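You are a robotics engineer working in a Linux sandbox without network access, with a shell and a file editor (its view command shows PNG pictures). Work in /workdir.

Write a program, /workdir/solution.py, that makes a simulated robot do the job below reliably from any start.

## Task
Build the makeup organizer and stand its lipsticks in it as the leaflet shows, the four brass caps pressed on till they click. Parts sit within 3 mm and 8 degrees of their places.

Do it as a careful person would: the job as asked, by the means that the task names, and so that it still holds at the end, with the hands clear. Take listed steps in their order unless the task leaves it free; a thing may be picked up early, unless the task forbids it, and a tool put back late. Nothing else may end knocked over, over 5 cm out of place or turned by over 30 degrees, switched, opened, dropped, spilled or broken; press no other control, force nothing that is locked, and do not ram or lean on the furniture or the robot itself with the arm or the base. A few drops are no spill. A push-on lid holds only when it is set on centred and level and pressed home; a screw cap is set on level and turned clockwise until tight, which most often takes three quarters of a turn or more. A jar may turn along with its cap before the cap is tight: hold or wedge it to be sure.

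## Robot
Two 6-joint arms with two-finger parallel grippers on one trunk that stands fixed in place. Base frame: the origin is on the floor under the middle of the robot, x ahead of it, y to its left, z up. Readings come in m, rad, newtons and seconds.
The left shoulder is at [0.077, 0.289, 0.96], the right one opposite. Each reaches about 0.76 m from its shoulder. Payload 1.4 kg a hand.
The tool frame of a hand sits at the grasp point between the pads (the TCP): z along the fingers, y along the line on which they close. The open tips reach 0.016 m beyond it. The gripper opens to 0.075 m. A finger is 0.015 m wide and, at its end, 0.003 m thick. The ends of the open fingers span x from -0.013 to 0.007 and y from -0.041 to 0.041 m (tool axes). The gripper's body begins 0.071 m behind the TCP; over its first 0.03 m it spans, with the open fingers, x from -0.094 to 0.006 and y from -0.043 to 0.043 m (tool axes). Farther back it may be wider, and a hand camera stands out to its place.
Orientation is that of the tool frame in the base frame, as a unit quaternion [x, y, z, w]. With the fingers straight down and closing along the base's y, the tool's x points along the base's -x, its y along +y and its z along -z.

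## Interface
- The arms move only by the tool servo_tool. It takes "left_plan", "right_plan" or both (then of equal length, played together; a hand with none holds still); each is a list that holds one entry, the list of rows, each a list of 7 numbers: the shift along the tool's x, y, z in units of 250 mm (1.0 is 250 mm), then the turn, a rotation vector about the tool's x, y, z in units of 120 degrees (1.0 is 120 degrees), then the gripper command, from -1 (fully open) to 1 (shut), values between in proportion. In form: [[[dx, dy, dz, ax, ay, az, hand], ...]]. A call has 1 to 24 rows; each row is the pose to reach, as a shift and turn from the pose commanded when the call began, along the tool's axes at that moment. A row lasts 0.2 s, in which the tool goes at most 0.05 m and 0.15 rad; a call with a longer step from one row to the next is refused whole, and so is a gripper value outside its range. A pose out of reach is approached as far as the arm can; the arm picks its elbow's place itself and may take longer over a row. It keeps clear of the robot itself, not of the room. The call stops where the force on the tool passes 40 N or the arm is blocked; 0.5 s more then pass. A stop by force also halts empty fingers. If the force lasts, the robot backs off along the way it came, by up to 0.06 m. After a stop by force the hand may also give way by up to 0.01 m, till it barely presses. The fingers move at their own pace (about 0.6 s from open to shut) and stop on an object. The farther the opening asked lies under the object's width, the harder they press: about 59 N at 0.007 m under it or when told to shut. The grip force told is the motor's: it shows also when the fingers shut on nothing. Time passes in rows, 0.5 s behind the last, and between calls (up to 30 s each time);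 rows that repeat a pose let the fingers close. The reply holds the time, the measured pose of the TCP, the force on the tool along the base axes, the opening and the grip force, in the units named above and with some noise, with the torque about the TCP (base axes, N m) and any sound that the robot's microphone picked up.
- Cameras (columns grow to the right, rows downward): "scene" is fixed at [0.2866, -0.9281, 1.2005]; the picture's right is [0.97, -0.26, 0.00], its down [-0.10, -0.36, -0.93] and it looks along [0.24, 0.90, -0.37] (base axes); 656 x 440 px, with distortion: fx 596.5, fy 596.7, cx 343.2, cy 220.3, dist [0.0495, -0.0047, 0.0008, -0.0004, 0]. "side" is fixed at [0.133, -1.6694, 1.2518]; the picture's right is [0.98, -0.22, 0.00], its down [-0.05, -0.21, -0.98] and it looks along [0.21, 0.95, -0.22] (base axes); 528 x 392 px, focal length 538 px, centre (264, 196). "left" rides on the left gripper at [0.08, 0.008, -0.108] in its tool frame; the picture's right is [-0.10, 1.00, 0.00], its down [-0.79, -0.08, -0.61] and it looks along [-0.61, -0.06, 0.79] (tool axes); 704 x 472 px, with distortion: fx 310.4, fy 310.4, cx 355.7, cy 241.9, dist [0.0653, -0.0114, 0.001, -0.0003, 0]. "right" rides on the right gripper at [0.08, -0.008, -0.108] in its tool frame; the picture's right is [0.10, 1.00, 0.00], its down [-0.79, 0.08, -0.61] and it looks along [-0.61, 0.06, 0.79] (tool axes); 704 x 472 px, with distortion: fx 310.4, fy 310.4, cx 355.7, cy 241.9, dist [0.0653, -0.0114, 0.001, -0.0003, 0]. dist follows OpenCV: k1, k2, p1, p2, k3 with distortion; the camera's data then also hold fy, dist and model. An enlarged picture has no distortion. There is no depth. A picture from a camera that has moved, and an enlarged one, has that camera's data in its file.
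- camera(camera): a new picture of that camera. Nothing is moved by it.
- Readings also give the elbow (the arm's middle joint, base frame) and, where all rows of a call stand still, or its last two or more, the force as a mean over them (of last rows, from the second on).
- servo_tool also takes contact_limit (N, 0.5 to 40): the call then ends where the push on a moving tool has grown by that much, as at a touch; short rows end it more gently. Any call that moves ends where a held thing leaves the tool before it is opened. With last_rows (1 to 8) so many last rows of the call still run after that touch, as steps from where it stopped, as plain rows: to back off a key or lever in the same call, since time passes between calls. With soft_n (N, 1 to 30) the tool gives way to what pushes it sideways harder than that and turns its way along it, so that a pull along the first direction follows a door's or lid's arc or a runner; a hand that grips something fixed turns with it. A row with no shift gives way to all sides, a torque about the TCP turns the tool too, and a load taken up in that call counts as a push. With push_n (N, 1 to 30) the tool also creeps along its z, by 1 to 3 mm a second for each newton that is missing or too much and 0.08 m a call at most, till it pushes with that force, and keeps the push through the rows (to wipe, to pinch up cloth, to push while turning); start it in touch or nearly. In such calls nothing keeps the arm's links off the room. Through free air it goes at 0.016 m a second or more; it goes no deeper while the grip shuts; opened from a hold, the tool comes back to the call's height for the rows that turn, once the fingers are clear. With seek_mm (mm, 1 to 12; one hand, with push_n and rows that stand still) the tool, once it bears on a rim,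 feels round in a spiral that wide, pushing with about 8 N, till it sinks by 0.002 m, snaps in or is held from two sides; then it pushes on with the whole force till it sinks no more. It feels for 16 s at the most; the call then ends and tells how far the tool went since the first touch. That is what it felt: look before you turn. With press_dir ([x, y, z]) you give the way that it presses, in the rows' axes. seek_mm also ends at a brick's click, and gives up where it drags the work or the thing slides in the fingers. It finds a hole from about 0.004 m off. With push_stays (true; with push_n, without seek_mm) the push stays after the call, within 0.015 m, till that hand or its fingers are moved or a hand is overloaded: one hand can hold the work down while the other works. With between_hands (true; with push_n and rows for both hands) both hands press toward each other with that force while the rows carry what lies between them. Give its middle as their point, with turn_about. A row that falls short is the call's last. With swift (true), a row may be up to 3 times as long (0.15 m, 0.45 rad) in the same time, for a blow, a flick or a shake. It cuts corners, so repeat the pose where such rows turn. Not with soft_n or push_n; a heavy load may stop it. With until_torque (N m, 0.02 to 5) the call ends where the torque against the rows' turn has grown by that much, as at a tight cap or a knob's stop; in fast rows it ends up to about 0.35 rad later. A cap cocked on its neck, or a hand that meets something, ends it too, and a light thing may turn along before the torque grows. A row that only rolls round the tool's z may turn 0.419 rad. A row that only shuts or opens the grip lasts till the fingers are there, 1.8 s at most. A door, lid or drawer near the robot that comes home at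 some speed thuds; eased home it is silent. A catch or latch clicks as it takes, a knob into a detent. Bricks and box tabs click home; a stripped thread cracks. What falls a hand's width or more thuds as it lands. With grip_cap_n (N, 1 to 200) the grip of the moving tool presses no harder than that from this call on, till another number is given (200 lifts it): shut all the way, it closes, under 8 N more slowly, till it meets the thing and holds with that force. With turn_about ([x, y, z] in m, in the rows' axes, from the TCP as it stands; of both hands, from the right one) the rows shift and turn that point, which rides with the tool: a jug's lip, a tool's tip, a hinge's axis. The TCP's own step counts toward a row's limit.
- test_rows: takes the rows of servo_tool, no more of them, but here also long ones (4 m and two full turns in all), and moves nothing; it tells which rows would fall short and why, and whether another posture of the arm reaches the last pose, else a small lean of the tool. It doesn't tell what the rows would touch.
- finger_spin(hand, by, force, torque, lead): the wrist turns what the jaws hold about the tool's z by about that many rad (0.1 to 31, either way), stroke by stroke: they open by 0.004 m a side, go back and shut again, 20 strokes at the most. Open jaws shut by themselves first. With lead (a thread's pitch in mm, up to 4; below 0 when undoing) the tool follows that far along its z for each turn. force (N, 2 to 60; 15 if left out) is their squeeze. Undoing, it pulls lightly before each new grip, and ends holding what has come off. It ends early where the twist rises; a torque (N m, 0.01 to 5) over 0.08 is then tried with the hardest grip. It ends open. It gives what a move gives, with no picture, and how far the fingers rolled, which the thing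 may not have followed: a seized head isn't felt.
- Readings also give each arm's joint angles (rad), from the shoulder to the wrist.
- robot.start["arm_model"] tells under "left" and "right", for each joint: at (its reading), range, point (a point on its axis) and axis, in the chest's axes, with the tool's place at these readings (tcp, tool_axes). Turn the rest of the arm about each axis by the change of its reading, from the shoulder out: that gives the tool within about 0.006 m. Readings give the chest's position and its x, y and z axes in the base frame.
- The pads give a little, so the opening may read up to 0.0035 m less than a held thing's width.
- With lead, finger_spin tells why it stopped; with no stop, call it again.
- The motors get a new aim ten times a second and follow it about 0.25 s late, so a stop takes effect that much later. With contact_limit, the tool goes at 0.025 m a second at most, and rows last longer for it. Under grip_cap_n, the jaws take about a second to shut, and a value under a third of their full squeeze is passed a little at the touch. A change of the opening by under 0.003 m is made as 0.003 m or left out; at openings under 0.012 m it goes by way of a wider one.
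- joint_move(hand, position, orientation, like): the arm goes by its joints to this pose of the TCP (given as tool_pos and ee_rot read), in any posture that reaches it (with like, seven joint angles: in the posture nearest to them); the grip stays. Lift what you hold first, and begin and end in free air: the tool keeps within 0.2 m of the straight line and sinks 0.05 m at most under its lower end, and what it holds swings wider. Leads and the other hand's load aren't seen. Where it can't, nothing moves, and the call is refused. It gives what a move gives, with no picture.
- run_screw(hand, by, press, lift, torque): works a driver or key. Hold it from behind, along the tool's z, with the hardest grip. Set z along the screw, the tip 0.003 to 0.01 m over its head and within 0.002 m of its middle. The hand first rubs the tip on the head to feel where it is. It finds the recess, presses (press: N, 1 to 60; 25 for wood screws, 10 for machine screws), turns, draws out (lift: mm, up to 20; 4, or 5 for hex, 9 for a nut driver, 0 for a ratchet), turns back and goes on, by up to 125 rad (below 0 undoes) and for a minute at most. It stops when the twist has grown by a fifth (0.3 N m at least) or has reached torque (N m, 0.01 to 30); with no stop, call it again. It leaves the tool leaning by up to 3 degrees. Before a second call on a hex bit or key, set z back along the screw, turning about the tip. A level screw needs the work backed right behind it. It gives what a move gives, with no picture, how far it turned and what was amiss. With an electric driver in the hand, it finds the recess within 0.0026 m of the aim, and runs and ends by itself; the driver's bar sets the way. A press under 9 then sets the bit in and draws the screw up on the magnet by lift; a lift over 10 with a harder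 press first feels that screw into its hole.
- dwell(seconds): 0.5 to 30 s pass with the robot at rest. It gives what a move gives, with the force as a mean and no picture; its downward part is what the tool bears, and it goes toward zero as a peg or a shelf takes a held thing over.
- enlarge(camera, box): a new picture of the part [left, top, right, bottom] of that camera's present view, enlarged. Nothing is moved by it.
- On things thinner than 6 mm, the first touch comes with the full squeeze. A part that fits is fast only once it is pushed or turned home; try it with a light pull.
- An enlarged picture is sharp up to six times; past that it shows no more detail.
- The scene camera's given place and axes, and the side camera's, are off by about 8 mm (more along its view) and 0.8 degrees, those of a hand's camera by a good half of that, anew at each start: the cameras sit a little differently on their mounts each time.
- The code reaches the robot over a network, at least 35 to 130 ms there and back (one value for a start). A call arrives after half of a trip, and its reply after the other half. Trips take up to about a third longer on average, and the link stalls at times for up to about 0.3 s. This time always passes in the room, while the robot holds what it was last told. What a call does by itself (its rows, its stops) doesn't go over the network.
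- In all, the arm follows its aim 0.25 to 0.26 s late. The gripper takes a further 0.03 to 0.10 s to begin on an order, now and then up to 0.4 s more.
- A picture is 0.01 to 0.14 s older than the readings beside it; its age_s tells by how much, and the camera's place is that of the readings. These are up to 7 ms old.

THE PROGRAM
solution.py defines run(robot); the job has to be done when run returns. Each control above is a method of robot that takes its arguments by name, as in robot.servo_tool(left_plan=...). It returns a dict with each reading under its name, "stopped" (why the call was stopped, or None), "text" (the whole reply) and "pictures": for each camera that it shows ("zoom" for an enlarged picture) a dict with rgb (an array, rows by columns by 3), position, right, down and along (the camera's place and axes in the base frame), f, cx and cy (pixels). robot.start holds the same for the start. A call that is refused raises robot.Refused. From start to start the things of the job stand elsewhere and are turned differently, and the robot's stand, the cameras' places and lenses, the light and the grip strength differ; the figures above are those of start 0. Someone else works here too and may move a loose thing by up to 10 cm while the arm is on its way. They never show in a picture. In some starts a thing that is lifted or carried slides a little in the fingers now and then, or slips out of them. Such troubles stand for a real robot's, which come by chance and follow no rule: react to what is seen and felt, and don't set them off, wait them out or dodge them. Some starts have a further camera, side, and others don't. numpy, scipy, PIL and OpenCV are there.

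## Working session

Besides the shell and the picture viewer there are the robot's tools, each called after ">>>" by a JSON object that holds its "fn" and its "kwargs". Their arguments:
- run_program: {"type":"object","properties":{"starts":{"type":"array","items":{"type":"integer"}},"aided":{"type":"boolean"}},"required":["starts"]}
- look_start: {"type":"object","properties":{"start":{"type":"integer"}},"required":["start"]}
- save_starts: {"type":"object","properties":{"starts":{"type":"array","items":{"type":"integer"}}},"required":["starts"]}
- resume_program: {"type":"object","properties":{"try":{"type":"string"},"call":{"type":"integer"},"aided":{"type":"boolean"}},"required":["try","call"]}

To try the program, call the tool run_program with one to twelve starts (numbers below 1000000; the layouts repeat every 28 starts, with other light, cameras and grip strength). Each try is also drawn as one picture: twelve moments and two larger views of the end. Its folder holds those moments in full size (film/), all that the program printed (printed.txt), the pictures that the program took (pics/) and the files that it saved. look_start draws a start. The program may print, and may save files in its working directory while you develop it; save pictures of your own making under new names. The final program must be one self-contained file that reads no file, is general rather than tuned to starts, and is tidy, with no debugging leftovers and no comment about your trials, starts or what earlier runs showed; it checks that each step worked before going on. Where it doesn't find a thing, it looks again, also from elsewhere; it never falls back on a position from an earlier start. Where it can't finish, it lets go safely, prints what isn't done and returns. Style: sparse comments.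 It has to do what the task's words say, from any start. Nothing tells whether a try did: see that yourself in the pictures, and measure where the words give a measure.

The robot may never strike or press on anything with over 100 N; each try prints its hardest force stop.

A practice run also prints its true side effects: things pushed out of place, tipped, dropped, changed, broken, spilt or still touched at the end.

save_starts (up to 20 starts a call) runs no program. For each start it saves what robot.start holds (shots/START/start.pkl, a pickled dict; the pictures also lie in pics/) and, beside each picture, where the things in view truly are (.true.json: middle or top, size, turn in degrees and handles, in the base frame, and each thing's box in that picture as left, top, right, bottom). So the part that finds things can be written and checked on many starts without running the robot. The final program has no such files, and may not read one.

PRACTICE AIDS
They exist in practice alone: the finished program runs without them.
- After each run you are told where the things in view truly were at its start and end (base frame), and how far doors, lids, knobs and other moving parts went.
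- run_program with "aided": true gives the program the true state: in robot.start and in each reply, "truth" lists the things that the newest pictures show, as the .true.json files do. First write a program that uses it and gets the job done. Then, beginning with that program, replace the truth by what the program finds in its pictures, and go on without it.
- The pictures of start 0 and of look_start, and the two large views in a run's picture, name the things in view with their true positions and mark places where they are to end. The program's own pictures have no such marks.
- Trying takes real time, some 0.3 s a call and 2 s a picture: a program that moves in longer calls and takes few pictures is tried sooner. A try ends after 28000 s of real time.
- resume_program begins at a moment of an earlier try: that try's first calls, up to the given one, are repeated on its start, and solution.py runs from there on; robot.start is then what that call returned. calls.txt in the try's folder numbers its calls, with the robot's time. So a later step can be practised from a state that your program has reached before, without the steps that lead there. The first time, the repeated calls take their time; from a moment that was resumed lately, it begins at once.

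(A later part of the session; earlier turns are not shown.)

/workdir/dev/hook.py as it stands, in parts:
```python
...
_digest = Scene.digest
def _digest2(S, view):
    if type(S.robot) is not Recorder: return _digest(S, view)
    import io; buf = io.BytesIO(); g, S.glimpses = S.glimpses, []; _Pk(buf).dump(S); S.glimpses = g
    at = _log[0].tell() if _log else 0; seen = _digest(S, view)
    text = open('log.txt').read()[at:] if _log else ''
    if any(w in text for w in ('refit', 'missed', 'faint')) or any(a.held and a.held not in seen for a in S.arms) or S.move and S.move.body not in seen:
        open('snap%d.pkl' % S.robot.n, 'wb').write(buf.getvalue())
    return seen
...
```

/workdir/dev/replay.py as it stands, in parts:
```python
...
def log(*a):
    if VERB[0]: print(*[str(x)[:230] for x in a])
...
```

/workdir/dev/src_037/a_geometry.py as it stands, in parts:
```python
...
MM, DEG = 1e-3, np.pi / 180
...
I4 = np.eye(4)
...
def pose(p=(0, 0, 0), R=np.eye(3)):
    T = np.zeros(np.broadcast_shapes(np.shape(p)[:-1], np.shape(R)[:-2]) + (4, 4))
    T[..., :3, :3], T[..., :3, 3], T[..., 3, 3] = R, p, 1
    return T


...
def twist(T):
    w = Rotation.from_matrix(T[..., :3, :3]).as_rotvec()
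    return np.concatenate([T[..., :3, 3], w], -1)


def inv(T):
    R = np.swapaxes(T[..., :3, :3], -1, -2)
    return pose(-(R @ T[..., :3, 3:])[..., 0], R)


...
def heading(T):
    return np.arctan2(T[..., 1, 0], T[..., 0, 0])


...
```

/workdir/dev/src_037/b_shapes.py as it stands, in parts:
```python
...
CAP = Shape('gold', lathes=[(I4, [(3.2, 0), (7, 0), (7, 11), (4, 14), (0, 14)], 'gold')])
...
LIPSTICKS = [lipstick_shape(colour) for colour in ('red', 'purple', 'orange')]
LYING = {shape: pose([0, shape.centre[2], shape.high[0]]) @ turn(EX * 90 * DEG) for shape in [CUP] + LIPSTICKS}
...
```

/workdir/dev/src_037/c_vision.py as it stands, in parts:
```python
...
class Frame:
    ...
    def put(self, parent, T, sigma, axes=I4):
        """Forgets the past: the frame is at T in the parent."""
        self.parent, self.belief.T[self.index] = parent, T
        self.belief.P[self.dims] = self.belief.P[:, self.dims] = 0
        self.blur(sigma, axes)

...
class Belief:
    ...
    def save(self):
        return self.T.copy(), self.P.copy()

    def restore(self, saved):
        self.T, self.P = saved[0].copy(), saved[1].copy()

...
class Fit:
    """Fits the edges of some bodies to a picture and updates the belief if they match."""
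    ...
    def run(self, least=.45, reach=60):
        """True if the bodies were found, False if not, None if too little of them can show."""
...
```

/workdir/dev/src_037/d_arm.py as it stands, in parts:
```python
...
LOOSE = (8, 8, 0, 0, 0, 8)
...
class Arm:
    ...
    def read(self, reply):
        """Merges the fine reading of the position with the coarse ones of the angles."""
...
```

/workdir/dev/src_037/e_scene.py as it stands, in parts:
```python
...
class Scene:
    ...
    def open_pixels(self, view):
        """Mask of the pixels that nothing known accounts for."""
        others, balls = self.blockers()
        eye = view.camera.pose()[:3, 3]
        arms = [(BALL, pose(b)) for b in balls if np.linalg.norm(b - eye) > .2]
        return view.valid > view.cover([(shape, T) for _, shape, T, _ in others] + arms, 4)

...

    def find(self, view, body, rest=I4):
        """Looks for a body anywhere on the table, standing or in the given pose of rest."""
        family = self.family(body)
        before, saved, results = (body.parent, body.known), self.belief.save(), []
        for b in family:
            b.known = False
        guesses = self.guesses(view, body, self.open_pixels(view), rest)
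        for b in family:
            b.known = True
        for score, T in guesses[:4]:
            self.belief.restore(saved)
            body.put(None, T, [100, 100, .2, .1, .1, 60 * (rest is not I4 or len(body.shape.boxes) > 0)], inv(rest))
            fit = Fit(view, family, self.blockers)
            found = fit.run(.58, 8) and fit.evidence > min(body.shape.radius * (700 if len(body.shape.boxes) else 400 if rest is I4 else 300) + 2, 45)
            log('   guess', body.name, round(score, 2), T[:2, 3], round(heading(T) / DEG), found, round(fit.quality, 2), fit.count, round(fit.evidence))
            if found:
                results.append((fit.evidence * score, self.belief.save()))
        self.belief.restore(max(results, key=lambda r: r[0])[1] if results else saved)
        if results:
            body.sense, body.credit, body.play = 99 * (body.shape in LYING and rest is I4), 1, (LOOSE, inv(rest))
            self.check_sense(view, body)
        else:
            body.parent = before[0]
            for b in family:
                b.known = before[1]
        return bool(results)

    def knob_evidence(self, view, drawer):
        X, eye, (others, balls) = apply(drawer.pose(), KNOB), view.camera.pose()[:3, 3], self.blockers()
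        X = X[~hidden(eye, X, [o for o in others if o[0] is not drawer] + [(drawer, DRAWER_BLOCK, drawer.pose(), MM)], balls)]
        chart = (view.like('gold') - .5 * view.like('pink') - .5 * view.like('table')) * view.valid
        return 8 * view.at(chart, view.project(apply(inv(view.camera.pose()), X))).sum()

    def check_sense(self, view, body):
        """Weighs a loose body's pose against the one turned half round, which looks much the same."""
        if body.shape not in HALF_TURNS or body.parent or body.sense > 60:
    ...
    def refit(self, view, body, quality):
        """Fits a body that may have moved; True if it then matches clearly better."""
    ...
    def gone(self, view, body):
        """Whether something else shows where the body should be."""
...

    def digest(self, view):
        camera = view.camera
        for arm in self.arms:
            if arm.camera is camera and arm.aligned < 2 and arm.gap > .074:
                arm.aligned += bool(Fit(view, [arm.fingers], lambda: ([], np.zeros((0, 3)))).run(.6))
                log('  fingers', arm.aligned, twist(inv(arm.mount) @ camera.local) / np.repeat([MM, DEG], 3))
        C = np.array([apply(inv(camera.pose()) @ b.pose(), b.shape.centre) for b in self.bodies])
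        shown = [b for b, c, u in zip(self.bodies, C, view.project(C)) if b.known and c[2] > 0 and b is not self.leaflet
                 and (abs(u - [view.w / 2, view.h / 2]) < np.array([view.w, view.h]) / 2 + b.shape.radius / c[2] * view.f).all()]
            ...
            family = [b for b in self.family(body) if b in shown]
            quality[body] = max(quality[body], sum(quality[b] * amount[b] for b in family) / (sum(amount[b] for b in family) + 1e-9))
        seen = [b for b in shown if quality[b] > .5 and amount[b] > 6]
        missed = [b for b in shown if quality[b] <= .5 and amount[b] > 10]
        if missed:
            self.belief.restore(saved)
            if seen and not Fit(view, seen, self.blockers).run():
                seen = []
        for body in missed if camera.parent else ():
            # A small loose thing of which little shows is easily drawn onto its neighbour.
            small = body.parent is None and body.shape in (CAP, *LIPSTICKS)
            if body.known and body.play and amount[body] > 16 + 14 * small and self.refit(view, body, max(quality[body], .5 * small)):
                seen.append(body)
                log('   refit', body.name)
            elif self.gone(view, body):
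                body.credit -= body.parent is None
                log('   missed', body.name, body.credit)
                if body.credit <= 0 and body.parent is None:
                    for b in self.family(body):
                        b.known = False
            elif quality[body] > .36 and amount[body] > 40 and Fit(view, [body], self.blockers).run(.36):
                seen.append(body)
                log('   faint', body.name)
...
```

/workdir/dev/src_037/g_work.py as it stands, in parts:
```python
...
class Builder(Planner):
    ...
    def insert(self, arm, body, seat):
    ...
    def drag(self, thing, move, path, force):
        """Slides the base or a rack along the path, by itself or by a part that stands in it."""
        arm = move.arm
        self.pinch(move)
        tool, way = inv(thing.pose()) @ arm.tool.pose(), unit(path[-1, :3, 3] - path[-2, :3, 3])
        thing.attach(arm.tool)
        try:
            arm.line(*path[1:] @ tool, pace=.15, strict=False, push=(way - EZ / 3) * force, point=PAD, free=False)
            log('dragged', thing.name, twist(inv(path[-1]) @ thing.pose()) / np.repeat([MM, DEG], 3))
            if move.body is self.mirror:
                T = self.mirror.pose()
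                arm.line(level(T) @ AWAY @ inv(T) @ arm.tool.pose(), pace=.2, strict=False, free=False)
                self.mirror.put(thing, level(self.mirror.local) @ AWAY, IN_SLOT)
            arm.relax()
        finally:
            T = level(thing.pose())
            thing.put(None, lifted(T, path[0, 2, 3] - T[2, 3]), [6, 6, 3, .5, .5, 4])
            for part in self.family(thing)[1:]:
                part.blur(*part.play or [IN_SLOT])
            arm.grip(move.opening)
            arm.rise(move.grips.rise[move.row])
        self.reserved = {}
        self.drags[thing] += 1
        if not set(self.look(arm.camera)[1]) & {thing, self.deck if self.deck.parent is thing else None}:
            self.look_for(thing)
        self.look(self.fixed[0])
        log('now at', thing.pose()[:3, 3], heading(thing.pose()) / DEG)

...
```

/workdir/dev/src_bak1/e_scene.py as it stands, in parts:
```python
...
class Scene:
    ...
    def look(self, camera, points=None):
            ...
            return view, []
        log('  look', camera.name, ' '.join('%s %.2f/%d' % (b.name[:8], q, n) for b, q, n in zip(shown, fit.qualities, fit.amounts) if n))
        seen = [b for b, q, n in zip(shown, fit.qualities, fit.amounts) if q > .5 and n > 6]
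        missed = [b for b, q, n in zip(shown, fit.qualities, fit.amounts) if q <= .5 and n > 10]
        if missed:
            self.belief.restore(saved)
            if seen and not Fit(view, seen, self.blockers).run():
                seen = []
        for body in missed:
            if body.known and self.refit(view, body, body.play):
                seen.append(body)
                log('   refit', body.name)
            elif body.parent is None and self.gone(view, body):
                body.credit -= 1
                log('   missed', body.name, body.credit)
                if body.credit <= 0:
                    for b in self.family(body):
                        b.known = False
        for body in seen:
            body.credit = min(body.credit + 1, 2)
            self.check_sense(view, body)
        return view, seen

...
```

```bash
cd /workdir; sed -n '/^class Fit/,$p' dev/src/c_vision.py; sed -n '/def mirror_outlook/,/def viewpoints/p' dev/src/f_plan.py
```

```text
class Fit:
    """Fits the edges of some bodies to a picture and updates the belief if they match."""

    def __init__(self, view, bodies, blockers):
        self.view, self.bodies, self.blockers, self.belief = view, bodies, blockers, view.camera.belief
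        self.quality, self.evidence, self.count = 0., 0., 0

    def sample(self):
        view, rows = self.view, []
        eye, back = view.camera.pose()[:3, 3], inv(view.camera.pose())
        others, balls = self.blockers()
        for k, body in enumerate(self.bodies):
            T = body.pose()
            E = body.shape.outline(apply(inv(T), eye))
            C = apply(back @ T, E[:, :3])
            u = view.project(C)
            keep = (C[:, 2] > .02) & (view.at(view.valid, u) > 0) & (np.linalg.norm(np.cross(unit(C), E[:, 3:6] @ (back @ T)[:3, :3].T), axis=1) > .25)
            cell = np.round(u[keep] / 4) @ [1, 1e3] + E[keep, 9] * 1e6
            E = E[keep][np.sort(np.unique(cell, return_index=True)[1])]
            E = E[thin(len(E), 700)]
            E = E[~body.shape.hides(apply(inv(T), eye), E[:, :3])]
            E = E[~hidden(eye, apply(T, E[:, :3]), [o for o in others if o[0] is not body], balls)]
            rows.append(np.c_[E, np.full(len(E), k)])
        E = np.vstack(rows)
        self.E, self.owner, self.colours = E, E[:, 11].astype(int), E[:, 10].astype(int)
        self.rim, self.count = E[:, 6:9].any(1), len(E)
        self.edge = np.unique(E[:, 9] + 1000 * E[:, 11], return_inverse=True)[1]

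    def linearise(self):
        """Pixels and normals of the samples, and how the bodies' twists move the pixels."""
        view, E = self.view, self.E
        X, H = zip(*(body.relative(view.camera) for body in self.bodies))
        X = np.array(X)[self.owner]
        R = X[:, :3, :3]
        C = np.einsum('nij,nj->ni', R, E[:, :3]) + X[:, :3, 3]
        D = (R[:, :2] - C[:, :2, None] / C[:, 2:, None] * R[:, 2:]) * (view.f / C[:, 2:, None])
        normal = unit(np.einsum('nij,nj->ni', D, E[:, 3:6]))[:, ::-1] * [1, -1]
        normal[np.einsum('nij,nj,ni->n', D, E[:, 6:9], normal) < 0] *= -1
        full = np.zeros((len(E), 2, len(self.bodies), 6))
        full[np.arange(len(E)), :, self.owner] = np.concatenate([D, np.cross(E[:, None, :3], D)], 2)
        self.u, self.normal, self.depth = view.project(C), normal, C[:, 2]
        return full.reshape(len(E), 2, -1), np.vstack(H)

    def search(self, reach):
        """Draws poses from the belief, keeps the best and narrows in; gives the error terms of the winner."""
        D, H = self.linearise()
        value, vector = np.linalg.eigh(H @ self.belief.P @ H.T)
        value, vector = value[value > 1e-11], vector[:, value > 1e-11]
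        pick = thin(self.count, 160)
        D, u, n = D[pick] @ (vector * np.sqrt(value)), self.u[pick], self.normal[pick]
        _, pixels, axes = np.linalg.svd(np.einsum('nik,ni->nk', D, n) / np.sqrt(len(u)), full_matrices=False)
        if pixels[0] < 1.2:
            return np.zeros(len(H.T))
        axes, pixels = axes[:8] * np.minimum(1, reach / (pixels[:8, None] + 1e-9)), np.minimum(pixels[:8], reach)
        D = D @ axes.T
        signs = np.c_[n[:, 0] ** 2 - n[:, 1] ** 2, 2 * n[:, 0] * n[:, 1], n * self.rim[pick, None]].astype(np.float32)
        best, width = np.zeros((1, len(pixels))), np.full(len(pixels), 1.3)
        for blur in [b for b in (12, 6, 3) if b < pixels[0] / 2] + [1.5]:
            Z = np.vstack([best, best[np.arange(900) % len(best)] + RANDOM.normal(size=(900, len(pixels))) * width])
            at = u + np.tensordot(Z, D, (1, 2))
            score = 0
            for colour in set(self.colours[pick]):
                own = self.colours[pick] == colour
                score = score + np.einsum('hnk,nk->h', self.view.at(self.view.response(NAMES[colour], blur), at[:, own]), signs[own])
            score = score * 2.5 * blur / len(u) - .004 * (Z ** 2).sum(1)
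            best, width = Z[np.argsort(-score)[:10]], np.minimum(.7, .8 * blur / (pixels + 1e-9))
        return self.belief.P @ H.T @ (vector / np.sqrt(value)) @ (best[0] @ axes)

    def run(self, least=.45, reach=60):
        """True if the bodies were found, False if not, None if too little of them can show."""
        belief = self.belief
        start = belief.T
        self.sample()
        if self.count < 14:
            return None
        delta = self.search(reach)
        for k, sigma in enumerate((3, 2.5, 2, 1.5, 1.2, 1, 1)):
            belief.T = start @ step(delta.reshape(-1, 6))
            if k in (0, 3):
                self.sample()
                if self.count < 14:
                    belief.T = start
                    return None
            D, H = self.linearise()
            scale = self.view.f * MM / self.depth
            offset, weight = self.view.match(self.u, self.normal, self.rim, self.colours, sigma * max(1, np.median(scale) / 5))
            # The samples of one edge share the error of the model.
            shared = np.bincount(self.edge, weight)[self.edge] / 2 * (.25 ** 2 + (.1 * scale) ** 2)
            J = np.einsum('nik,ni->nk', D, self.normal)
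            JW = J.T * (weight / (shared + .5 ** 2))
            A, PH = JW @ J, belief.P @ H.T
            gain = PH @ np.linalg.inv(np.eye(len(A)) + A @ H @ PH)
            delta = gain @ (JW @ offset + A @ H @ delta)
        sums = [np.bincount(self.owner, x, len(self.bodies)) for x in (weight * (.3 + self.rim), .3 + self.rim)]
        self.quality, self.qualities, self.amounts = sums[0].sum() / sums[1].sum(), sums[0] / (sums[1] + 1e-9), sums[1]
        self.evidence = (weight - .35).sum()
        if self.quality < least:
            belief.T = start
            return False
        belief.T = start @ step(delta.reshape(-1, 6))
        belief.P = belief.P - gain @ A @ PH.T
        belief.P = (belief.P + belief.P.T) / 2
        return True


def hidden(eye, X, others, balls):
    """Which points lie behind the other things (owner, shape, pose, margin) or the arms' balls."""
    rays, lengths = unit(X - eye), np.linalg.norm(X - eye, axis=1)

    def passes(centres, radii):
        along = rays @ (centres - eye).T
        return (((centres - eye) ** 2).sum(1) - along ** 2 < radii ** 2) & (along > 0) & (along - radii < lengths[:, None])

    hit = passes(balls[np.linalg.norm(balls - eye, axis=1) > BALL.radius], BALL.radius).any(1)
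    near = passes(np.reshape([apply(T, s.centre) for _, s, T, _ in others], (-1, 3)), np.array([s.radius + m for _, s, _, m in others]))
    for (_, shape, T, margin), maybe in zip(others, near.T):
        maybe = maybe & ~hit
        if maybe.any():
            hit[maybe] = shape.hides(apply(inv(T), eye), apply(inv(T), X[maybe]), margin)
    return hit


    def mirror_outlook(self):
        """For each skew with which the long divider may be taken, a guess at the cost of then fitting the mirror."""
        mirror, pivot, angles = self.mirror, level(self.long.pose()), np.unique(SKEWS[:, 0])
        T, _, _, cost = self.holds(mirror)
        T = (pivot @ spin(angles) @ inv(pivot) @ mirror.pose())[:, None, None] @ T
        costs = [(self.effort(arm, T)[1] + cost).min(2) + self.assess(arm, mirror, self.seats[mirror])[0].min(1) for arm in self.arms]
        return np.interp(SKEWS[:, 0], angles, np.min(costs, (0, 2)).clip(0, 10))

    def in_base(self, body):
        seat = self.seats[body]
        return seat.T if seat.parent is self.base else self.seats[self.deck].T @ seat.T

    def built_before(self, body):
        """The bulky parts that will stand in their seats when it is the body's turn."""
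        parts = [self.deck] * (body is not self.deck) + [self.cup, self.mirror] * (body.shape in LIPSTICKS)
        return [(self.base, b.shape, self.base.pose() @ self.in_base(b)) for b in parts]

    def list_jobs(self, urgent):
        """For each seat and arm: the tool's ways to the seat in the base's frame, what it costs to get the part so,
        the tool's poses in getting it, and the cost of a way round by a regrasp or another move of the base."""
        built, away = [], self.family(self.base)
        for step in self.steps:
            left, away = [b for b in step if b not in self.done], away + step
            built += [b for b in step if b not in left]
            takes = {b: self.takes(b, away) for b in left if b.known and b not in self.family(self.base)}
            jobs = [(b, GRIPS[b.shape], self.in_base(b) @ self.seats[b].way[[0, -1]]) for b in left]
            jobs += [(b, KNOB_PUSH, self.in_base(b) @ pose([[0, -.07, 0], [0, 0, 0]])) for b in step if b.shape is DRAWER]
            for body, grips, way in jobs:
                T = way[:, None, None] @ grips.T[:, ::1 + grips.T.shape[1] // 12]
                gaps = np.broadcast_to(grips.release[:, None], T.shape[:3]).ravel()
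                parts = [(None, BASE, I4)] + [(b, b.shape, self.in_base(b)) for b in built if b is not body and b.shape is not CAP]
                free = distances(hand(T.reshape(-1, 4, 4), gaps), parts, 3 * MM).min(0).reshape(T.shape[:3]).min(0) > 1.5 * MM
                detour = 50 if body in urgent else 20 if body.parent is self.racks[0] else 9 if body.parent else 5 if body is self.deck else 2.5
                for k, arm in enumerate(self.arms):
                    cost, tools = np.zeros(len(free)), np.zeros((0, 4, 4))
                    if body in takes and grips is not KNOB_PUSH:
                        cost = np.min([takes[b][k].min(1) for b in takes if b.shape is body.shape], 0)
                        tools = self.best_holds(body, takes[body][k:k + 1]) if detour > 5 else tools
                    i, j = np.nonzero(free)
                    pick = np.argsort(cost[i] + RANDOM.uniform(0, 6, len(i)))[:200]
                    pick = np.r_[pick[:40], thin(len(i), 40)]
                    yield arm, T[:, i[pick], j[pick]], cost[i[pick]], grips.cost[i[pick]] / 2, tools, detour
            built += left

    def workload(self, B):
        """For each pose of the base, the cost of bringing the parts to their seats."""
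        costs, organizer = [], [(None, BASE, I4), (None, DECK, self.seats[self.deck].T)]
        for arm, T, take, hold, tools, detour in self.jobs:
            take = take + 50 * self.barred(tools, organizer, B)[:, None] if len(tools) else take
            put = self.effort(arm, B[:, None, None] @ T)[1].max(1) * 2 + hold
            costs.append((put + np.minimum(take, detour)).min(1, initial=25 + detour))
        return np.minimum(costs[::2], costs[1::2]).sum(0) + 50 * (.455 - B[:, 0, 3]).clip(0)

    def plan_site(self, bother, urgent):
        """A better place for the base and the move that drags it there by one of its parts, if there is one."""
        if urgent or not self.jobs:
            self.jobs, self.workloads[:] = list(self.list_jobs(urgent)), np.nan
        base, now = self.base, level(self.base.pose())
        shift = np.r_[[[0, 0, 0]], SITES - [*now[:2, 3], heading(now)]]
        shift[:, 2] = wrap(shift[:, 2])
        sites = np.flatnonzero((abs(shift[:, 2]) < 100 * DEG) & ((length(shift * [1, 1, .13]) > .018) | ~shift.any(1)))
        shift = shift[sites] * np.linspace(0, 1, 7)[:, None, None]
        paths = pose(shift * [1, 1, 0]) @ now @ spin(shift[..., 2])
        room = self.elbow_room(self.free_ground(base)[:1], BASE, paths)[0]
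        free = (room.min(0) >= min(room[0, 0], 3 * MM)) & (room[-1] > 4 * MM) | (sites == 0)
        paths, shift, sites = paths[:, free], shift[-1, free], sites[free]
        cost = (1 - np.minimum(room[-1, free] / .05, 1)) ** 2 * 2 + (sites > 0) * bother + abs(shift) @ [4, 4, 1]
        swept = {}
        for body in self.bodies:
            if body.known and body not in self.family(base) + [self.deck]:
                P = apply(body.pose(), body.shape.hull if self.movable(body) else body.shape.cloud)
                in_runway = RUNWAY.outside(apply(inv(paths[-1]), P)).min(1) < (.04 if body is self.leaflet else 6 * MM)
                in_runway &= not self.done.issuperset(self.drawers)
                gaps = BASE.outside(apply(inv(paths), P[thin(len(P), 40)])).min(2)
                met = self.movable(body) & (sites > 0) & ((gaps.min(0) < min(.012, gaps[0, 0] - MM)) | (gaps[-1] < .025))
                free = self.movable(body) and (gaps[0, 0] > .05 or self.ease(body) < np.inf)
                swept[body] = met & free
                cost += (in_runway | met) * (1.2 if free else 25)
        for body in [b for b in self.bodies if b.known and self.movable(b) and b.pose()[0, 3] > .55 and self.ease(b) > 15]:
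            tools = self.best_holds(body, self.takes(body, self.family(base) + self.family(self.racks[1]) + self.walls))
            if len(tools):
                cost += 100 * self.barred(tools, [(None, BASE, I4)], paths[-1]) + 15 * self.barred(tools, [(None, DECK, mm(0, 0, 64))], paths[-1])
        self.workloads[0] = np.nan
        new = np.isnan(self.workloads[sites]) & ((cost < cost.min() + 25) | (sites == 0))
        self.workloads[sites[new]] = self.workload(paths[-1, new])
        cost += np.nan_to_num(self.workloads[sites], nan=np.inf)
        best, choice, order = cost[0], None, np.argsort(cost)[:150]
        for part in [b for b in self.family(base) if b.shape in (BASE, WALL, DECK) and b.known]:
            T, G, opening, _ = self.holds(part)
            for arm in self.arms:
                first, in_way = self.assess(arm, part)
                tools = (paths[2::2, order] @ inv(now) @ part.pose())[:, :, None, None] @ T
                totals = cost[order, None, None] + (self.effort(arm, tools)[1].max(0) + first) / 2
                for flat in np.argsort(totals.ravel())[:30]:
                    k, i, j = np.unravel_index(flat, totals.shape)
                    if totals[k, i, j] >= best:
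                        break
                    path, things = paths[:, order[k]], self.obstacles(None, self.family(base))
                    q, effort = self.effort(arm, path @ inv(now) @ part.pose() @ T[i, j], True)
                    D = distances(arm.solids(q, opening[i, j]), things, ROOM).min(1, keepdims=True)
                    extra, hit = self.conflicts(D, things, ['table'])
                    if totals[k, i, j] + extra[0] / 2 < best and np.isfinite(effort).all():
                        best = totals[k, i, j] + extra[0] / 2
                        choice = Move(arm, part, i, T[i, j], G[i, j], opening[i, j], Seat(None, path[-1] @ inv(now) @ part.pose()),
                                      [b for b in swept if swept[b][order[k]]] + in_way[i, j] + hit[0]), path
        log('site: stay %.1f best %.1f ideal %.1f' % (cost[0], best, cost[order[0]]), *([choice[0].arm.name, choice[0].body.name, choice[1][-1, :2, 3], round(heading(choice[1][-1]) / DEG), [b.name for b in choice[0].in_way]] if choice else []))
        return choice

    def ease(self, body):
        """The least cost of taking the body; for a plate, with a grasp that also brings it to its seat."""
        costs = [self.assess(arm, body)[0].min(1) for arm in self.arms]
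        if body.shape in PLATES:
            costs = [cost + self.assess(arm, body, self.seats[body])[0].min(1) if cost.min() < np.inf else cost
                     for arm, cost in zip(self.arms, costs)]
        return np.min(costs)

    def takes(self, body, ignored):
        """The costs of the arms' grasps of the body, were the ignored things not there."""
        self.ignored = ignored
        costs = np.array([self.assess(arm, body)[0] for arm in self.arms])
        self.ignored = []
        return costs

    def best_holds(self, body, costs):
        """The tool's poses in the few grasps that cost least."""
        _, i, j = np.unravel_index(np.argsort(costs.ravel())[:min((costs < 20).sum(), 4)], costs.shape)
        return body.pose() @ self.holds(body)[0][i, j]

    def barred(self, tools, parts, places):
        """Whether the parts, standing at each of the places, are in the way of all the tool poses."""
        T = (inv(places)[:, None] @ tools).reshape(-1, 4, 4)
        return (distances(hand(T, .035), parts, 8 * MM).min(0).reshape(len(places), -1) < 6 * MM).all(1)

    def prospects(self, wanted, places):
        """A quick guess at the cost of taking the wanted thing, with the mirror's rack at each of the places."""
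        rack = self.racks[1]
        family = [b for b in self.family(rack) if b.known]
        parts = [(b, b.shape, inv(rack.pose()) @ b.pose()) for b in family if b is not wanted]
        if wanted not in family:
            tools = self.best_holds(wanted, self.takes(wanted, family))
            return np.where(self.barred(tools, parts, places) if len(tools) else np.ones(len(places)), np.inf, 2)
        T, G, opening, cost = self.holds(wanted)
        i, j = np.nonzero(abs(heading(T @ inv(G))) < 4 * DEG)
        T = inv(rack.pose()) @ wanted.pose() @ T[i, j]
        free = distances(hand(T, opening[i, j]), parts + [(None, TABLETOP, inv(rack.pose()))], 3 * MM).min(0) > 1.2 * MM
        i, j, tools = i[free], j[free], places[:, None] @ T[free]
        cost = cost[i, j] + np.min([self.effort(arm, tools)[1] + self.assess(arm, wanted, self.seats[wanted])[0].min(1)[i] for arm in self.arms], 0)
        best = np.arange(len(places))[:, None], np.argsort(cost)[:, :5]
        things = [t for t in self.obstacles(None, family)[:-1] if not self.movable(t[0])]
        clear = distances(hand(tools[best].reshape(-1, 4, 4), .02), things, 8 * MM).min(0) > 5 * MM
        return np.where(clear.reshape(len(places), -1), cost[best], np.inf).min(1, initial=np.inf)

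    def plan_rack(self, wanted):
        """The move that drags the mirror's rack by the mirror to where the wanted thing is easier to take, if any.

        The rack is turned and then pushed square to the mirror, since that would slide along its slot. The mirror is
        left leaning away from the long divider.
        """
        rack, mirror, saved = self.racks[1], self.mirror, self.belief.save()
        family, (T, G, opening, _) = [b for b in self.family(rack) if b.known], self.holds(mirror)
        things, now, options = self.obstacles(None, family), rack.pose(), []
        ground = self.free_ground(rack, [apply(self.base.pose(), RUNWAY.hull)] * (self.drawers[0] not in self.done))[:1]
        for arm in self.arms:
            first, in_way = self.assess(arm, mirror)
            for i, j in zip(*np.unravel_index(np.argsort(first.ravel())[:min(np.isfinite(first).sum(), 60)], first.shape)):
                held = level(mirror.pose() @ T[i, j] @ inv(G[i, j]))
                paths = held @ HAULS @ inv(level(mirror.pose())) @ now
                tools = np.concatenate([held @ HAULS @ inv(held) @ mirror.pose() @ T[i, j], held @ HAULS[-1:] @ AWAY @ G[i, j]])
                change = twist(inv(now) @ paths[-1])
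                cost = (first[i, j] + self.effort(arm, tools[[2, 4, 7]])[1].max(0)) / 2 + abs(change) @ [8, 8, 0, 0, 0, .5]
                cost[self.elbow_room(ground, MIRROR_RACK, paths[-1])[0] < 0] += 3
                keys = np.rint(change / [.015, .015, 1, 1, 1, 8 * DEG]) @ [1, 1e2, 0, 0, 0, 1e4]
                options += [(cost[k], keys[k], arm, i, j, paths[:, k], tools[:, k], in_way[i, j]) for k in np.flatnonzero(cost < np.inf)]
        places = {option[1]: option[5][-1] for option in options}
        best, choice, needs = min(self.ease(wanted) - 1, 40), None, {}
        mirror.put(rack, level(mirror.local) @ AWAY, 0)
        guesses = dict(zip(places, self.prospects(wanted, np.array(list(places.values()))))) if places else {}
        self.belief.restore(saved)
        for cost, key, arm, i, j, path, tools, in_way in sorted(options, key=lambda option: option[0] + guesses[option[1]])[:1500]:
            if cost + guesses[key] >= best or len(needs) > 8:
                break
            if cost + needs.get(key, 0) >= best:
                continue
            q, effort = self.effort(arm, tools, True)
            swept = distances([(b.shape, path @ inv(now) @ b.pose()) for b in family], things, ROOM).min(1, keepdims=True) + 2 * MM
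            swept[-1] = ROOM
            D = np.minimum(swept, distances(arm.solids(q, 0 * q[:, 0]), things, ROOM).min(1, keepdims=True))
            extra, hit = self.conflicts(D, things, ['table'])
            cost += extra[0]
            if cost + guesses[key] < best and effort.max() < np.inf and wanted not in in_way + hit[0]:
                if key not in needs:
                    rack.put(None, path[-1], 0)
                    mirror.put(rack, level(mirror.local) @ AWAY, 0)
                    needs[key] = self.ease(wanted)
                    self.belief.restore(saved)
                if cost + needs[key] < best:
                    goal = Seat(None, path[-1] @ inv(now) @ mirror.pose())
                    best, choice = cost + needs[key], (Move(arm, mirror, i, T[i, j], G[i, j], opening[i, j], goal, in_way + hit[0]), path)
        log('rack for', wanted.name, 'now %.1f best %.1f tried %d of %d/%d' % (self.ease(wanted), best, len(needs), np.isfinite(list(guesses.values())).sum(), len(places)), *([choice[0].arm.name, twist(inv(now) @ choice[1][-1])[[0, 1, 5]] / [MM, MM, DEG], 'skew %.0f' % (heading(inv(now) @ choice[1][0]) / DEG), [b.name for b in choice[0].in_way]] if choice else []))
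        return choice

    def astray(self, T, norm=5):
        """How far the mirror's rack at T is shifted and turned from where it first stood; 1 is the most allowed."""
        change = inv(self.rack_home @ RACK_MIDDLE) @ T @ RACK_MIDDLE
        return np.linalg.norm([length(change[..., :2, 3]) / .05, heading(change) / (30 * DEG)], norm, 0)

    def poke(self, way, after):
        """An arm and its tool poses that take the shut fingertips along the way and the rack to the pose after, if any."""
        things = self.obstacles(None, [self.racks[1]])
        margins = np.array([[3 * MM if t[0] in ('table', *self.racks) else 12 * MM] for t in things])
        if distances([(MIRROR_RACK, after[None])], things[:-1], ROOM).min() < 5 * MM:
            return None
        for arm in self.arms[::1 if after[1, 3] > 0 else -1]:
            effort = self.effort(arm, way[1::2, None] @ POKES)[1].max(0) + 3 * (-POKES[:, 1, 2]).clip(0)
            tools = way[:, None] @ POKES[np.argsort(effort)[:min((effort < 8).sum(), 20)]]
            if tools.size:
                q, effort = self.effort(arm, tools, True)
                D = distances(arm.solids(q.reshape(-1, 6), np.zeros(effort.size)), things, ROOM)
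                rows = np.flatnonzero((D.reshape(len(things), 4, -1).min(1) > margins).all(0) & (effort.max(0) < 8))
                if len(rows):
                    return arm, tools[:, rows[0]], after

    def plan_nudge(self):
        """The first of a series of pushes that takes the mirror's empty rack back toward where it first stood."""
        now, tried = self.racks[1].pose(), set()
        queue, best, choice = [(0, 0, 0, None, now, None)], self.astray(now) - .1, None
        while queue and best > .8 and len(tried) < 400:
            _, _, steps, way, now, first = heapq.heappop(queue)
            if steps:
                key = tuple(np.rint(np.r_[way[2, :2, 3] / .012, heading(way[2]) / .2, (way[3] - way[2])[:2, 3] / .012]))
                nudge = key not in tried and self.poke(way, now)
                tried.add(key)
                if not nudge:
                    continue
                first = first or nudge
                if self.astray(now) < best:
                    best, choice = self.astray(now), first
            for way, after in zip(now @ NUDGE_WAYS, now @ NUDGE_OUTCOMES):
                heapq.heappush(queue, (self.astray(after, 2) + .2 * steps, RANDOM.random(), steps + 1, way, after, first))
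        log('nudges: tried', len(tried), 'best %.2f' % best)
        return choice

    def shut_in(self, site):
        """The loose things that can be taken now, but hardly once the organizer stands at the site."""
        found, saved = [], self.belief.save()
        for body in [b for b in self.bodies if b.known and self.movable(b)]:
            if body.pose()[0, 3] < site[0, 3] - .1 and BASE.outside(apply(inv(site), body.pose()[:3, 3])) > .07:
                continue
            self.base.put(None, site, 0)
            self.future = self.built_before(body)
            later = self.ease(body)
            self.future = []
            self.belief.restore(saved)
            if later > 12 and self.ease(body) < np.inf:
                found.append(body)
        return found

    def viewpoints(self, body, point, sides=(np.zeros(3),)):
```

```bash
cd /workdir; cat > /tmp/qs.py <<'E'
import glob,re
for f in sorted(glob.glob('runs/03[67]*/log.txt')):
    c={}
    for l in open(f):
        if l.startswith('  look'):
            cam='h' if l.split()[1] in('left','right') else 'f'
            for n,q,a in re.findall(r'(base|wall rac|mirror r) ([\d.]+)/(\d+)',l):
                if int(a)>100:
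                    k=c.setdefault(n[0]+cam,[0,0]); k[1]+=1; k[0]+=float(q)<=.5
    print(f.split('/')[1],' '.join('%s %d/%d'%(k,*v) for k,v in sorted(c.items())))
E
python /tmp/qs.py; sed -n 30,60p dev/replay.py; nproc
```

```text
036_start176 bf 0/17 bh 2/77 mh 2/26 wf 0/3 wh 0/39
036_start177 bf 0/15 bh 3/180 mf 1/2 mh 0/46 wf 1/5 wh 0/117
036_start178 bf 0/17 bh 4/68 mh 3/42 wf 0/2 wh 2/50
036_start180 bf 0/33 bh 4/87 mf 1/4 mh 8/28 wf 1/1 wh 2/53
036_start182 bf 1/19 bh 2/50 mh 2/31 wf 0/1 wh 0/37
036_start184 bf 0/18 bh 1/61 mf 0/2 mh 0/27 wf 0/3 wh 0/37
036_start186 bf 0/13 bh 2/49 mh 0/19 wf 0/2 wh 2/53
036_start188 bf 39/42 bh 7/96 mh 2/31 wf 3/3 wh 7/56
036_start190 bf 0/22 bh 1/89 mf 0/4 mh 0/33 wf 4/7 wh 0/63
036_start191 bf 0/15 bh 2/72 mh 2/34 wf 0/4 wh 0/58
036_start194 bf 0/17 bh 0/75 mh 0/25 wf 0/6 wh 0/45
036_start203 bf 0/24 bh 1/80 mf 0/1 mh 3/21 wf 0/4 wh 1/68
037_start205 bf 0/17 bh 5/146 mf 0/3 mh 17/151 wf 0/6 wh 54/165
037_start207 bf 0/13 bh 1/71 mf 0/2 mh 6/22 wf 0/3 wh 0/41
037_start209 bf 0/25 bh 3/73 mf 0/4 mh 0/29 wf 1/6 wh 0/28
037_start211 bf 22/67 bh 39/216 mf 0/44 mh 0/52 wf 0/55 wh 0/167
037_start213 bf 0/73 bh 0/193 mf 1/21 mh 91/106 wf 0/31 wh 0/164
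037_start215 bf 0/14 bh 0/58 mh 1/43 wf 0/5 wh 2/51
037_start216 bf 0/25 bh 0/72 mf 0/1 mh 2/31 wf 0/4 wh 0/50
037_start217 bf 1/23 bh 1/60 mh 1/30 wf 0/4 wh 0/43
037_start220 bf 0/15 bh 0/59 mh 0/20 wf 0/3 wh 0/49
037_start221 bf 2/19 bh 1/71 mf 0/1 mh 3/33 wf 0/8 wh 2/55
037_start223 bf 0/24 bh 1/66 mh 1/23 wf 0/5 wh 0/53
037_start225 bf 0/12 bh 0/77 mf 0/1 mh 0/23 wf 0/1 wh 0/42
                if not pic: return s.last
                s.n+=1; s.last=r
                for a in s.S.arms: a.read(r)
            s.n+=1
            if pic and k['camera']!=kw['camera']: print('MISMATCH',s.n,k,kw); s.n-=1; raise Halt()
            if not pic: s.last=r
            return decode(r)
        return call
def replay(run,ck,upto,ckrun=None):
    R=Player(run,ck-1,upto); S,F=load(f'{ckrun or run}/ck{ck}.pkl',R); R.S=S; S.move=None
    sh=Scene.shoot
    def shoot(S,c,p=None):
        v=sh(S,c,p)
        if R.n>=upto: S.view=v; raise Halt()
        return v
    Scene.shoot=shoot
    try:
        while True:
            try: S.next_move()
            except Trouble as t: log('TROUBLE',t)
    except Halt: pass
    Scene.shoot=sh
    return S,S.view
def show(S,view,bodies,name='/tmp/m.png',k=2):
    im=cv2.resize(view.image.astype(np.uint8)[...,::-1],None,fx=k,fy=k,interpolation=cv2.INTER_CUBIC); f=Fit(view,bodies,S.blockers); f.sample(); f.linearise()
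    o,w=view.match(f.u,f.normal,f.rim,f.colours,1.2*max(1,view.f*MM/np.median(f.depth)/5))
    for u,x in zip(f.u,w): cv2.circle(im,tuple(np.rint(((u+.5)*k-.5)*8).astype(int)),8,(0,255,0) if x>.4 else (0,0,255),-1,cv2.LINE_AA,3)
    if name: cv2.imwrite(name,im)
    return im
2
```

```bash
cd /workdir; python - <<'E'
import sys; sys.path.insert(0,'dev'); from ed import *
cut('e_',"    def find(self, view, body, rest=I4):","    def knob_evidence",'''    def find(self, view, body, rest=I4):
        """Looks for a body anywhere on the table, standing or in the given pose of rest.

        A body whose place is known is moved only if it matches far better somewhere else.
        """
        family, old, least = self.family(body), body.pose(), 0
        before, saved, results = (body.parent, body.known), self.belief.save(), []
        if body.known:
            fit = Fit(view, family, self.blockers)
            fit.run(np.inf)
            least = max(1.5 * fit.evidence, fit.evidence + 45)
        for b in family:
            b.known = False
        guesses = self.guesses(view, body, self.open_pixels(view), rest)
        for b in family:
            b.known = True
        for score, T in [g for g in guesses if not least or abs(heading(inv(old) @ g[1])) < 70 * DEG][:4]:
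            self.belief.restore(saved)
            body.put(None, T, [100, 100, .2, .1, .1, 60 * (rest is not I4 or len(body.shape.boxes) > 0)], inv(rest))
            fit = Fit(view, family, self.blockers)
            found = fit.run(.58, 8) and fit.evidence > min(body.shape.radius * (700 if len(body.shape.boxes) else 400 if rest is I4 else 300) + 2, 45)
            log('   guess', body.name, round(score, 2), T[:2, 3], round(heading(T) / DEG), found, round(fit.quality, 2), fit.count, round(fit.evidence), round(least))
            if found and fit.evidence > least:
                results.append((fit.evidence * score, self.belief.save()))
        self.belief.restore(max(results, key=lambda r: r[0])[1] if results else saved)
        if results and not least:
            body.sense, body.credit, body.play = 99 * (body.shape in LYING and rest is I4), 1, (LOOSE, inv(rest))
            self.check_sense(view, body)
        elif not results:
            body.parent = before[0]
            for b in family:
                b.known = before[1]
        return bool(results)

''')
E
grep -n "\.find(" dev/src/*.py
```

```text
dev/src/e_scene.py:291:                    self.find(view, body, rest)
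dev/src/g_work.py:545:                if body in seen or gone and body.parent is None and self.find(view, body):
```

```bash
cd /workdir; python - <<'E'
import sys; sys.path.insert(0,'dev'); from ed import *
cut('e_',"    def find(self, view, body, rest=I4):","    def knob_evidence",'''    def locate(self, view, body, rest, least, swing=np.pi):
        """Puts the body where on the table it matches best, with at least that evidence and turned by no more than swing."""
        family, old = self.family(body), body.pose()
        before, saved, results = (body.parent, body.known), self.belief.save(), []
        for b in family:
            b.known = False
        guesses = self.guesses(view, body, self.open_pixels(view), rest)
        for b in family:
            b.known = True
        for score, T in [guess for guess in guesses if abs(heading(inv(old) @ guess[1])) <= swing][:4]:
            self.belief.restore(saved)
            body.put(None, T, [100, 100, .2, .1, .1, 60 * (rest is not I4 or len(body.shape.boxes) > 0)], inv(rest))
            fit = Fit(view, family, self.blockers)
            found = fit.run(.58, 8) and fit.evidence > least
            log('   guess', body.name, round(score, 2), T[:2, 3], round(heading(T) / DEG), found, round(fit.quality, 2), fit.count, round(fit.evidence), round(least))
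            if found:
                results.append((fit.evidence * score, self.belief.save()))
        self.belief.restore(max(results, key=lambda r: r[0])[1] if results else saved)
        if not results:
            body.parent = before[0]
            for b in family:
                b.known = before[1]
        return bool(results)

    def find(self, view, body, rest=I4):
        """Looks for a body anywhere on the table, standing or in the given pose of rest."""
        found = self.locate(view, body, rest, min(body.shape.radius * (700 if len(body.shape.boxes) else 400 if rest is I4 else 300) + 2, 45))
        if found:
            body.sense, body.credit, body.play = 99 * (body.shape in LYING and rest is I4), 1, (LOOSE, inv(rest))
            self.check_sense(view, body)
        return found

    def challenge(self, view, body):
        """Moves the base or a rack to where it matches far better, if anywhere: their like slots can mislead a fit."""
        fit = Fit(view, self.family(body), self.blockers)
        fit.run(np.inf)
        return self.locate(view, body, I4, max(1.5 * fit.evidence, fit.evidence + 45, 45), 70 * DEG)

''')
sub('e_',"""        for body in missed if camera.parent else ():
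""","""        for body in [b for b in (self.base, *self.racks) if b in missed and b.known and b.parent is None and amount[b] > 100]:
            if again and self.challenge(view, body):
                log('   relocated', body.name, twist(inv(saved[0][body.index]) @ body.local) / np.repeat([MM, DEG], 3))
                return self.digest(view, False)
        for body in missed if camera.parent else ():
""")
sub('e_',"    def digest(self, view):","    def digest(self, view, again=True):")
sub('g_',"[6, 6, 3, .5, .5, 4])","[6, 6, .4, .15, .15, 4])")
E
grep -n "def save" -A8 dev/src/c_vision.py; grep -n "def heading" -A4 dev/src/a_geometry.py; grep -n "digest" dev/hook.py dev/sim.py dev/dry.py; grep -n "_look = Scene.look" -A22 dev/hook.py
```

```text
161:    def save(self):
162-        return self.T.copy(), self.P.copy()
163-
164-    def restore(self, saved):
165-        self.T, self.P = saved[0].copy(), saved[1].copy()
166-
167-    def anchor(self, frames, terms):
168-        """No picture can tell these error terms of the first frame, so the others are measured from it."""
169-        M = np.eye(len(self.P))
91:def heading(T):
92-    return np.arctan2(T[..., 1, 0], T[..., 0, 0])
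93-
94-
95-def level(T):
dev/hook.py:54:_digest = Scene.digest
dev/hook.py:55:def _digest2(S, view):
dev/hook.py:56:    if type(S.robot) is not Recorder: return _digest(S, view)
dev/hook.py:58:    at = _log[0].tell() if _log else 0; seen = _digest(S, view)
dev/hook.py:63:Scene.digest = _digest2
41:_look = Scene.look; _shots = [0]
42-def _look2(S, camera, points=None):
43-    view, seen = _look(S, camera, points); _shots[0] += 1
44-    if isinstance(S.robot, Recorder):
45-        im = view.image.astype(np.uint8)[..., ::-1].copy(); known = [b for b in S.bodies if b.known]
46-        f = Fit(view, [b for b in known if b in seen or b.parent is not None or b.shape.radius > .1], S.blockers)
47-        if f.bodies: f.sample()
48-        if f.count:
49-            f.linearise(); o, w = view.match(f.u, f.normal, f.rim, f.colours, 1.2 * max(1, view.f * MM / np.median(f.depth) / 5))
50-            for u, k in zip(f.u, w): cv2.circle(im, tuple(np.rint(u * 8).astype(int)), 6, (0, 255, 0) if k > .4 else (0, 0, 255), -1, cv2.LINE_AA, 3)
51-        cv2.imwrite('o%03d.jpg' % S.robot.n, im); log('  picture', S.robot.n)
52-    return view, seen
53-Scene.look = _look2
54-_digest = Scene.digest
55-def _digest2(S, view):
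56-    if type(S.robot) is not Recorder: return _digest(S, view)
57-    import io; buf = io.BytesIO(); g, S.glimpses = S.glimpses, []; _Pk(buf).dump(S); S.glimpses = g
58-    at = _log[0].tell() if _log else 0; seen = _digest(S, view)
59-    text = open('log.txt').read()[at:] if _log else ''
60-    if any(w in text for w in ('refit', 'missed', 'faint')) or any(a.held and a.held not in seen for a in S.arms) or S.move and S.move.body not in seen:
61-        open('snap%d.pkl' % S.robot.n, 'wb').write(buf.getvalue())
62-    return seen
63-Scene.digest = _digest2
```

```bash
cd /workdir; python - <<'E'
import sys; sys.path.insert(0,'dev'); from ed import *
cut('e_',"        for body in [b for b in (self.base, *self.racks) if b in missed","            elif self.gone(view, body):",'''        for body in missed:
            # A small loose thing of which little shows is easily drawn onto its neighbour.
            small = body.parent is None and body.shape in (CAP, *LIPSTICKS)
            large = body.parent is None and body in (self.base, *self.racks) and body.known and amount[body] > 100
            may_refit = camera.parent and body.known and body.play and amount[body] > 16 + 14 * small
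            if may_refit and self.refit(view, body, max(quality[body], .5 * small)):
                seen.append(body)
                log('   refit', body.name)
            elif large and first and self.challenge(view, body):
                log('   relocated', body.name, twist(inv(saved[0][body.index]) @ body.local) / np.repeat([MM, DEG], 3))
                return self.digest(view, False)
            elif not camera.parent:
                continue
''')
sub('e_',"def digest(self, view, again=True):","def digest(self, view, first=True):")
s=open('dev/hook.py').read()
s=s.replace("def _digest2(S, view):\n    if type(S.robot) is not Recorder: return _digest(S, view)","def _digest2(S, view, first=True):\n    if type(S.robot) is not Recorder or not first: return _digest(S, view, first)")
open('dev/hook.py','w').write(s)
E
sed -n '/def digest/,/def scan/p' dev/src/e_scene.py; grep -l snap dev/*.py; cat dev/snap.py 2>/dev/null | head -30
```

```text
    def digest(self, view, first=True):
        camera = view.camera
        for arm in self.arms:
            if arm.camera is camera and arm.aligned < 2 and arm.gap > .074:
                arm.aligned += bool(Fit(view, [arm.fingers], lambda: ([], np.zeros((0, 3)))).run(.6))
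                log('  fingers', arm.aligned, twist(inv(arm.mount) @ camera.local) / np.repeat([MM, DEG], 3))
        C = np.array([apply(inv(camera.pose()) @ b.pose(), b.shape.centre) for b in self.bodies])
        shown = [b for b, c, u in zip(self.bodies, C, view.project(C)) if b.known and c[2] > 0 and b is not self.leaflet
                 and (abs(u - [view.w / 2, view.h / 2]) < np.array([view.w, view.h]) / 2 + b.shape.radius / c[2] * view.f).all()]
        saved, fit = self.belief.save(), Fit(view, shown, self.blockers)
        if not shown or not fit.run(0):
            return []
        log('  look', camera.name, ' '.join('%s %.2f/%d' % (b.name[:8], q, n) for b, q, n in zip(shown, fit.qualities, fit.amounts) if n))
        quality, amount = dict(zip(shown, fit.qualities)), dict(zip(shown, fit.amounts))
        for body in shown:
            family = [b for b in self.family(body) if b in shown]
            quality[body] = max(quality[body], sum(quality[b] * amount[b] for b in family) / (sum(amount[b] for b in family) + 1e-9))
        seen = [b for b in shown if quality[b] > .5 and amount[b] > 6]
        missed = [b for b in shown if quality[b] <= .5 and amount[b] > 10]
        if missed:
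            self.belief.restore(saved)
            if seen and not Fit(view, seen, self.blockers).run():
                seen = []
        for body in missed:
            # A small loose thing of which little shows is easily drawn onto its neighbour.
            small = body.parent is None and body.shape in (CAP, *LIPSTICKS)
            large = body.parent is None and body in (self.base, *self.racks) and body.known and amount[body] > 100
            may_refit = camera.parent and body.known and body.play and amount[body] > 16 + 14 * small
            if may_refit and self.refit(view, body, max(quality[body], .5 * small)):
                seen.append(body)
                log('   refit', body.name)
            elif large and first and self.challenge(view, body):
                log('   relocated', body.name, twist(inv(saved[0][body.index]) @ body.local) / np.repeat([MM, DEG], 3))
                return self.digest(view, False)
            elif not camera.parent:
                continue
            elif self.gone(view, body):
                body.credit -= body.parent is None
                log('   missed', body.name, body.credit)
                if body.credit <= 0 and body.parent is None:
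                    for b in self.family(body):
                        b.known = False
            elif quality[body] > .36 and amount[body] > 40 and Fit(view, [body], self.blockers).run(.36):
                seen.append(body)
                log('   faint', body.name)
        for body in seen:
            body.credit = min(body.credit + 1, 2)
            self.check_sense(view, body)
        for a, b in itertools.permutations([b for b in self.caps + self.lipsticks if b.known], 2):
            apart = length((a.pose() - b.pose())[:3, 3]) > a.shape.high[0] + b.shape.high[0] - 3 * MM
            if not apart and b.parent is None and (a.known or a.shape is not CAP):
                b.known = False
        return [b for b in seen if b.known]

    def scan(self, camera, points=None):
dev/hook.py
dev/lipprof2.py
dev/lipprof3.py
dev/sim.py
```

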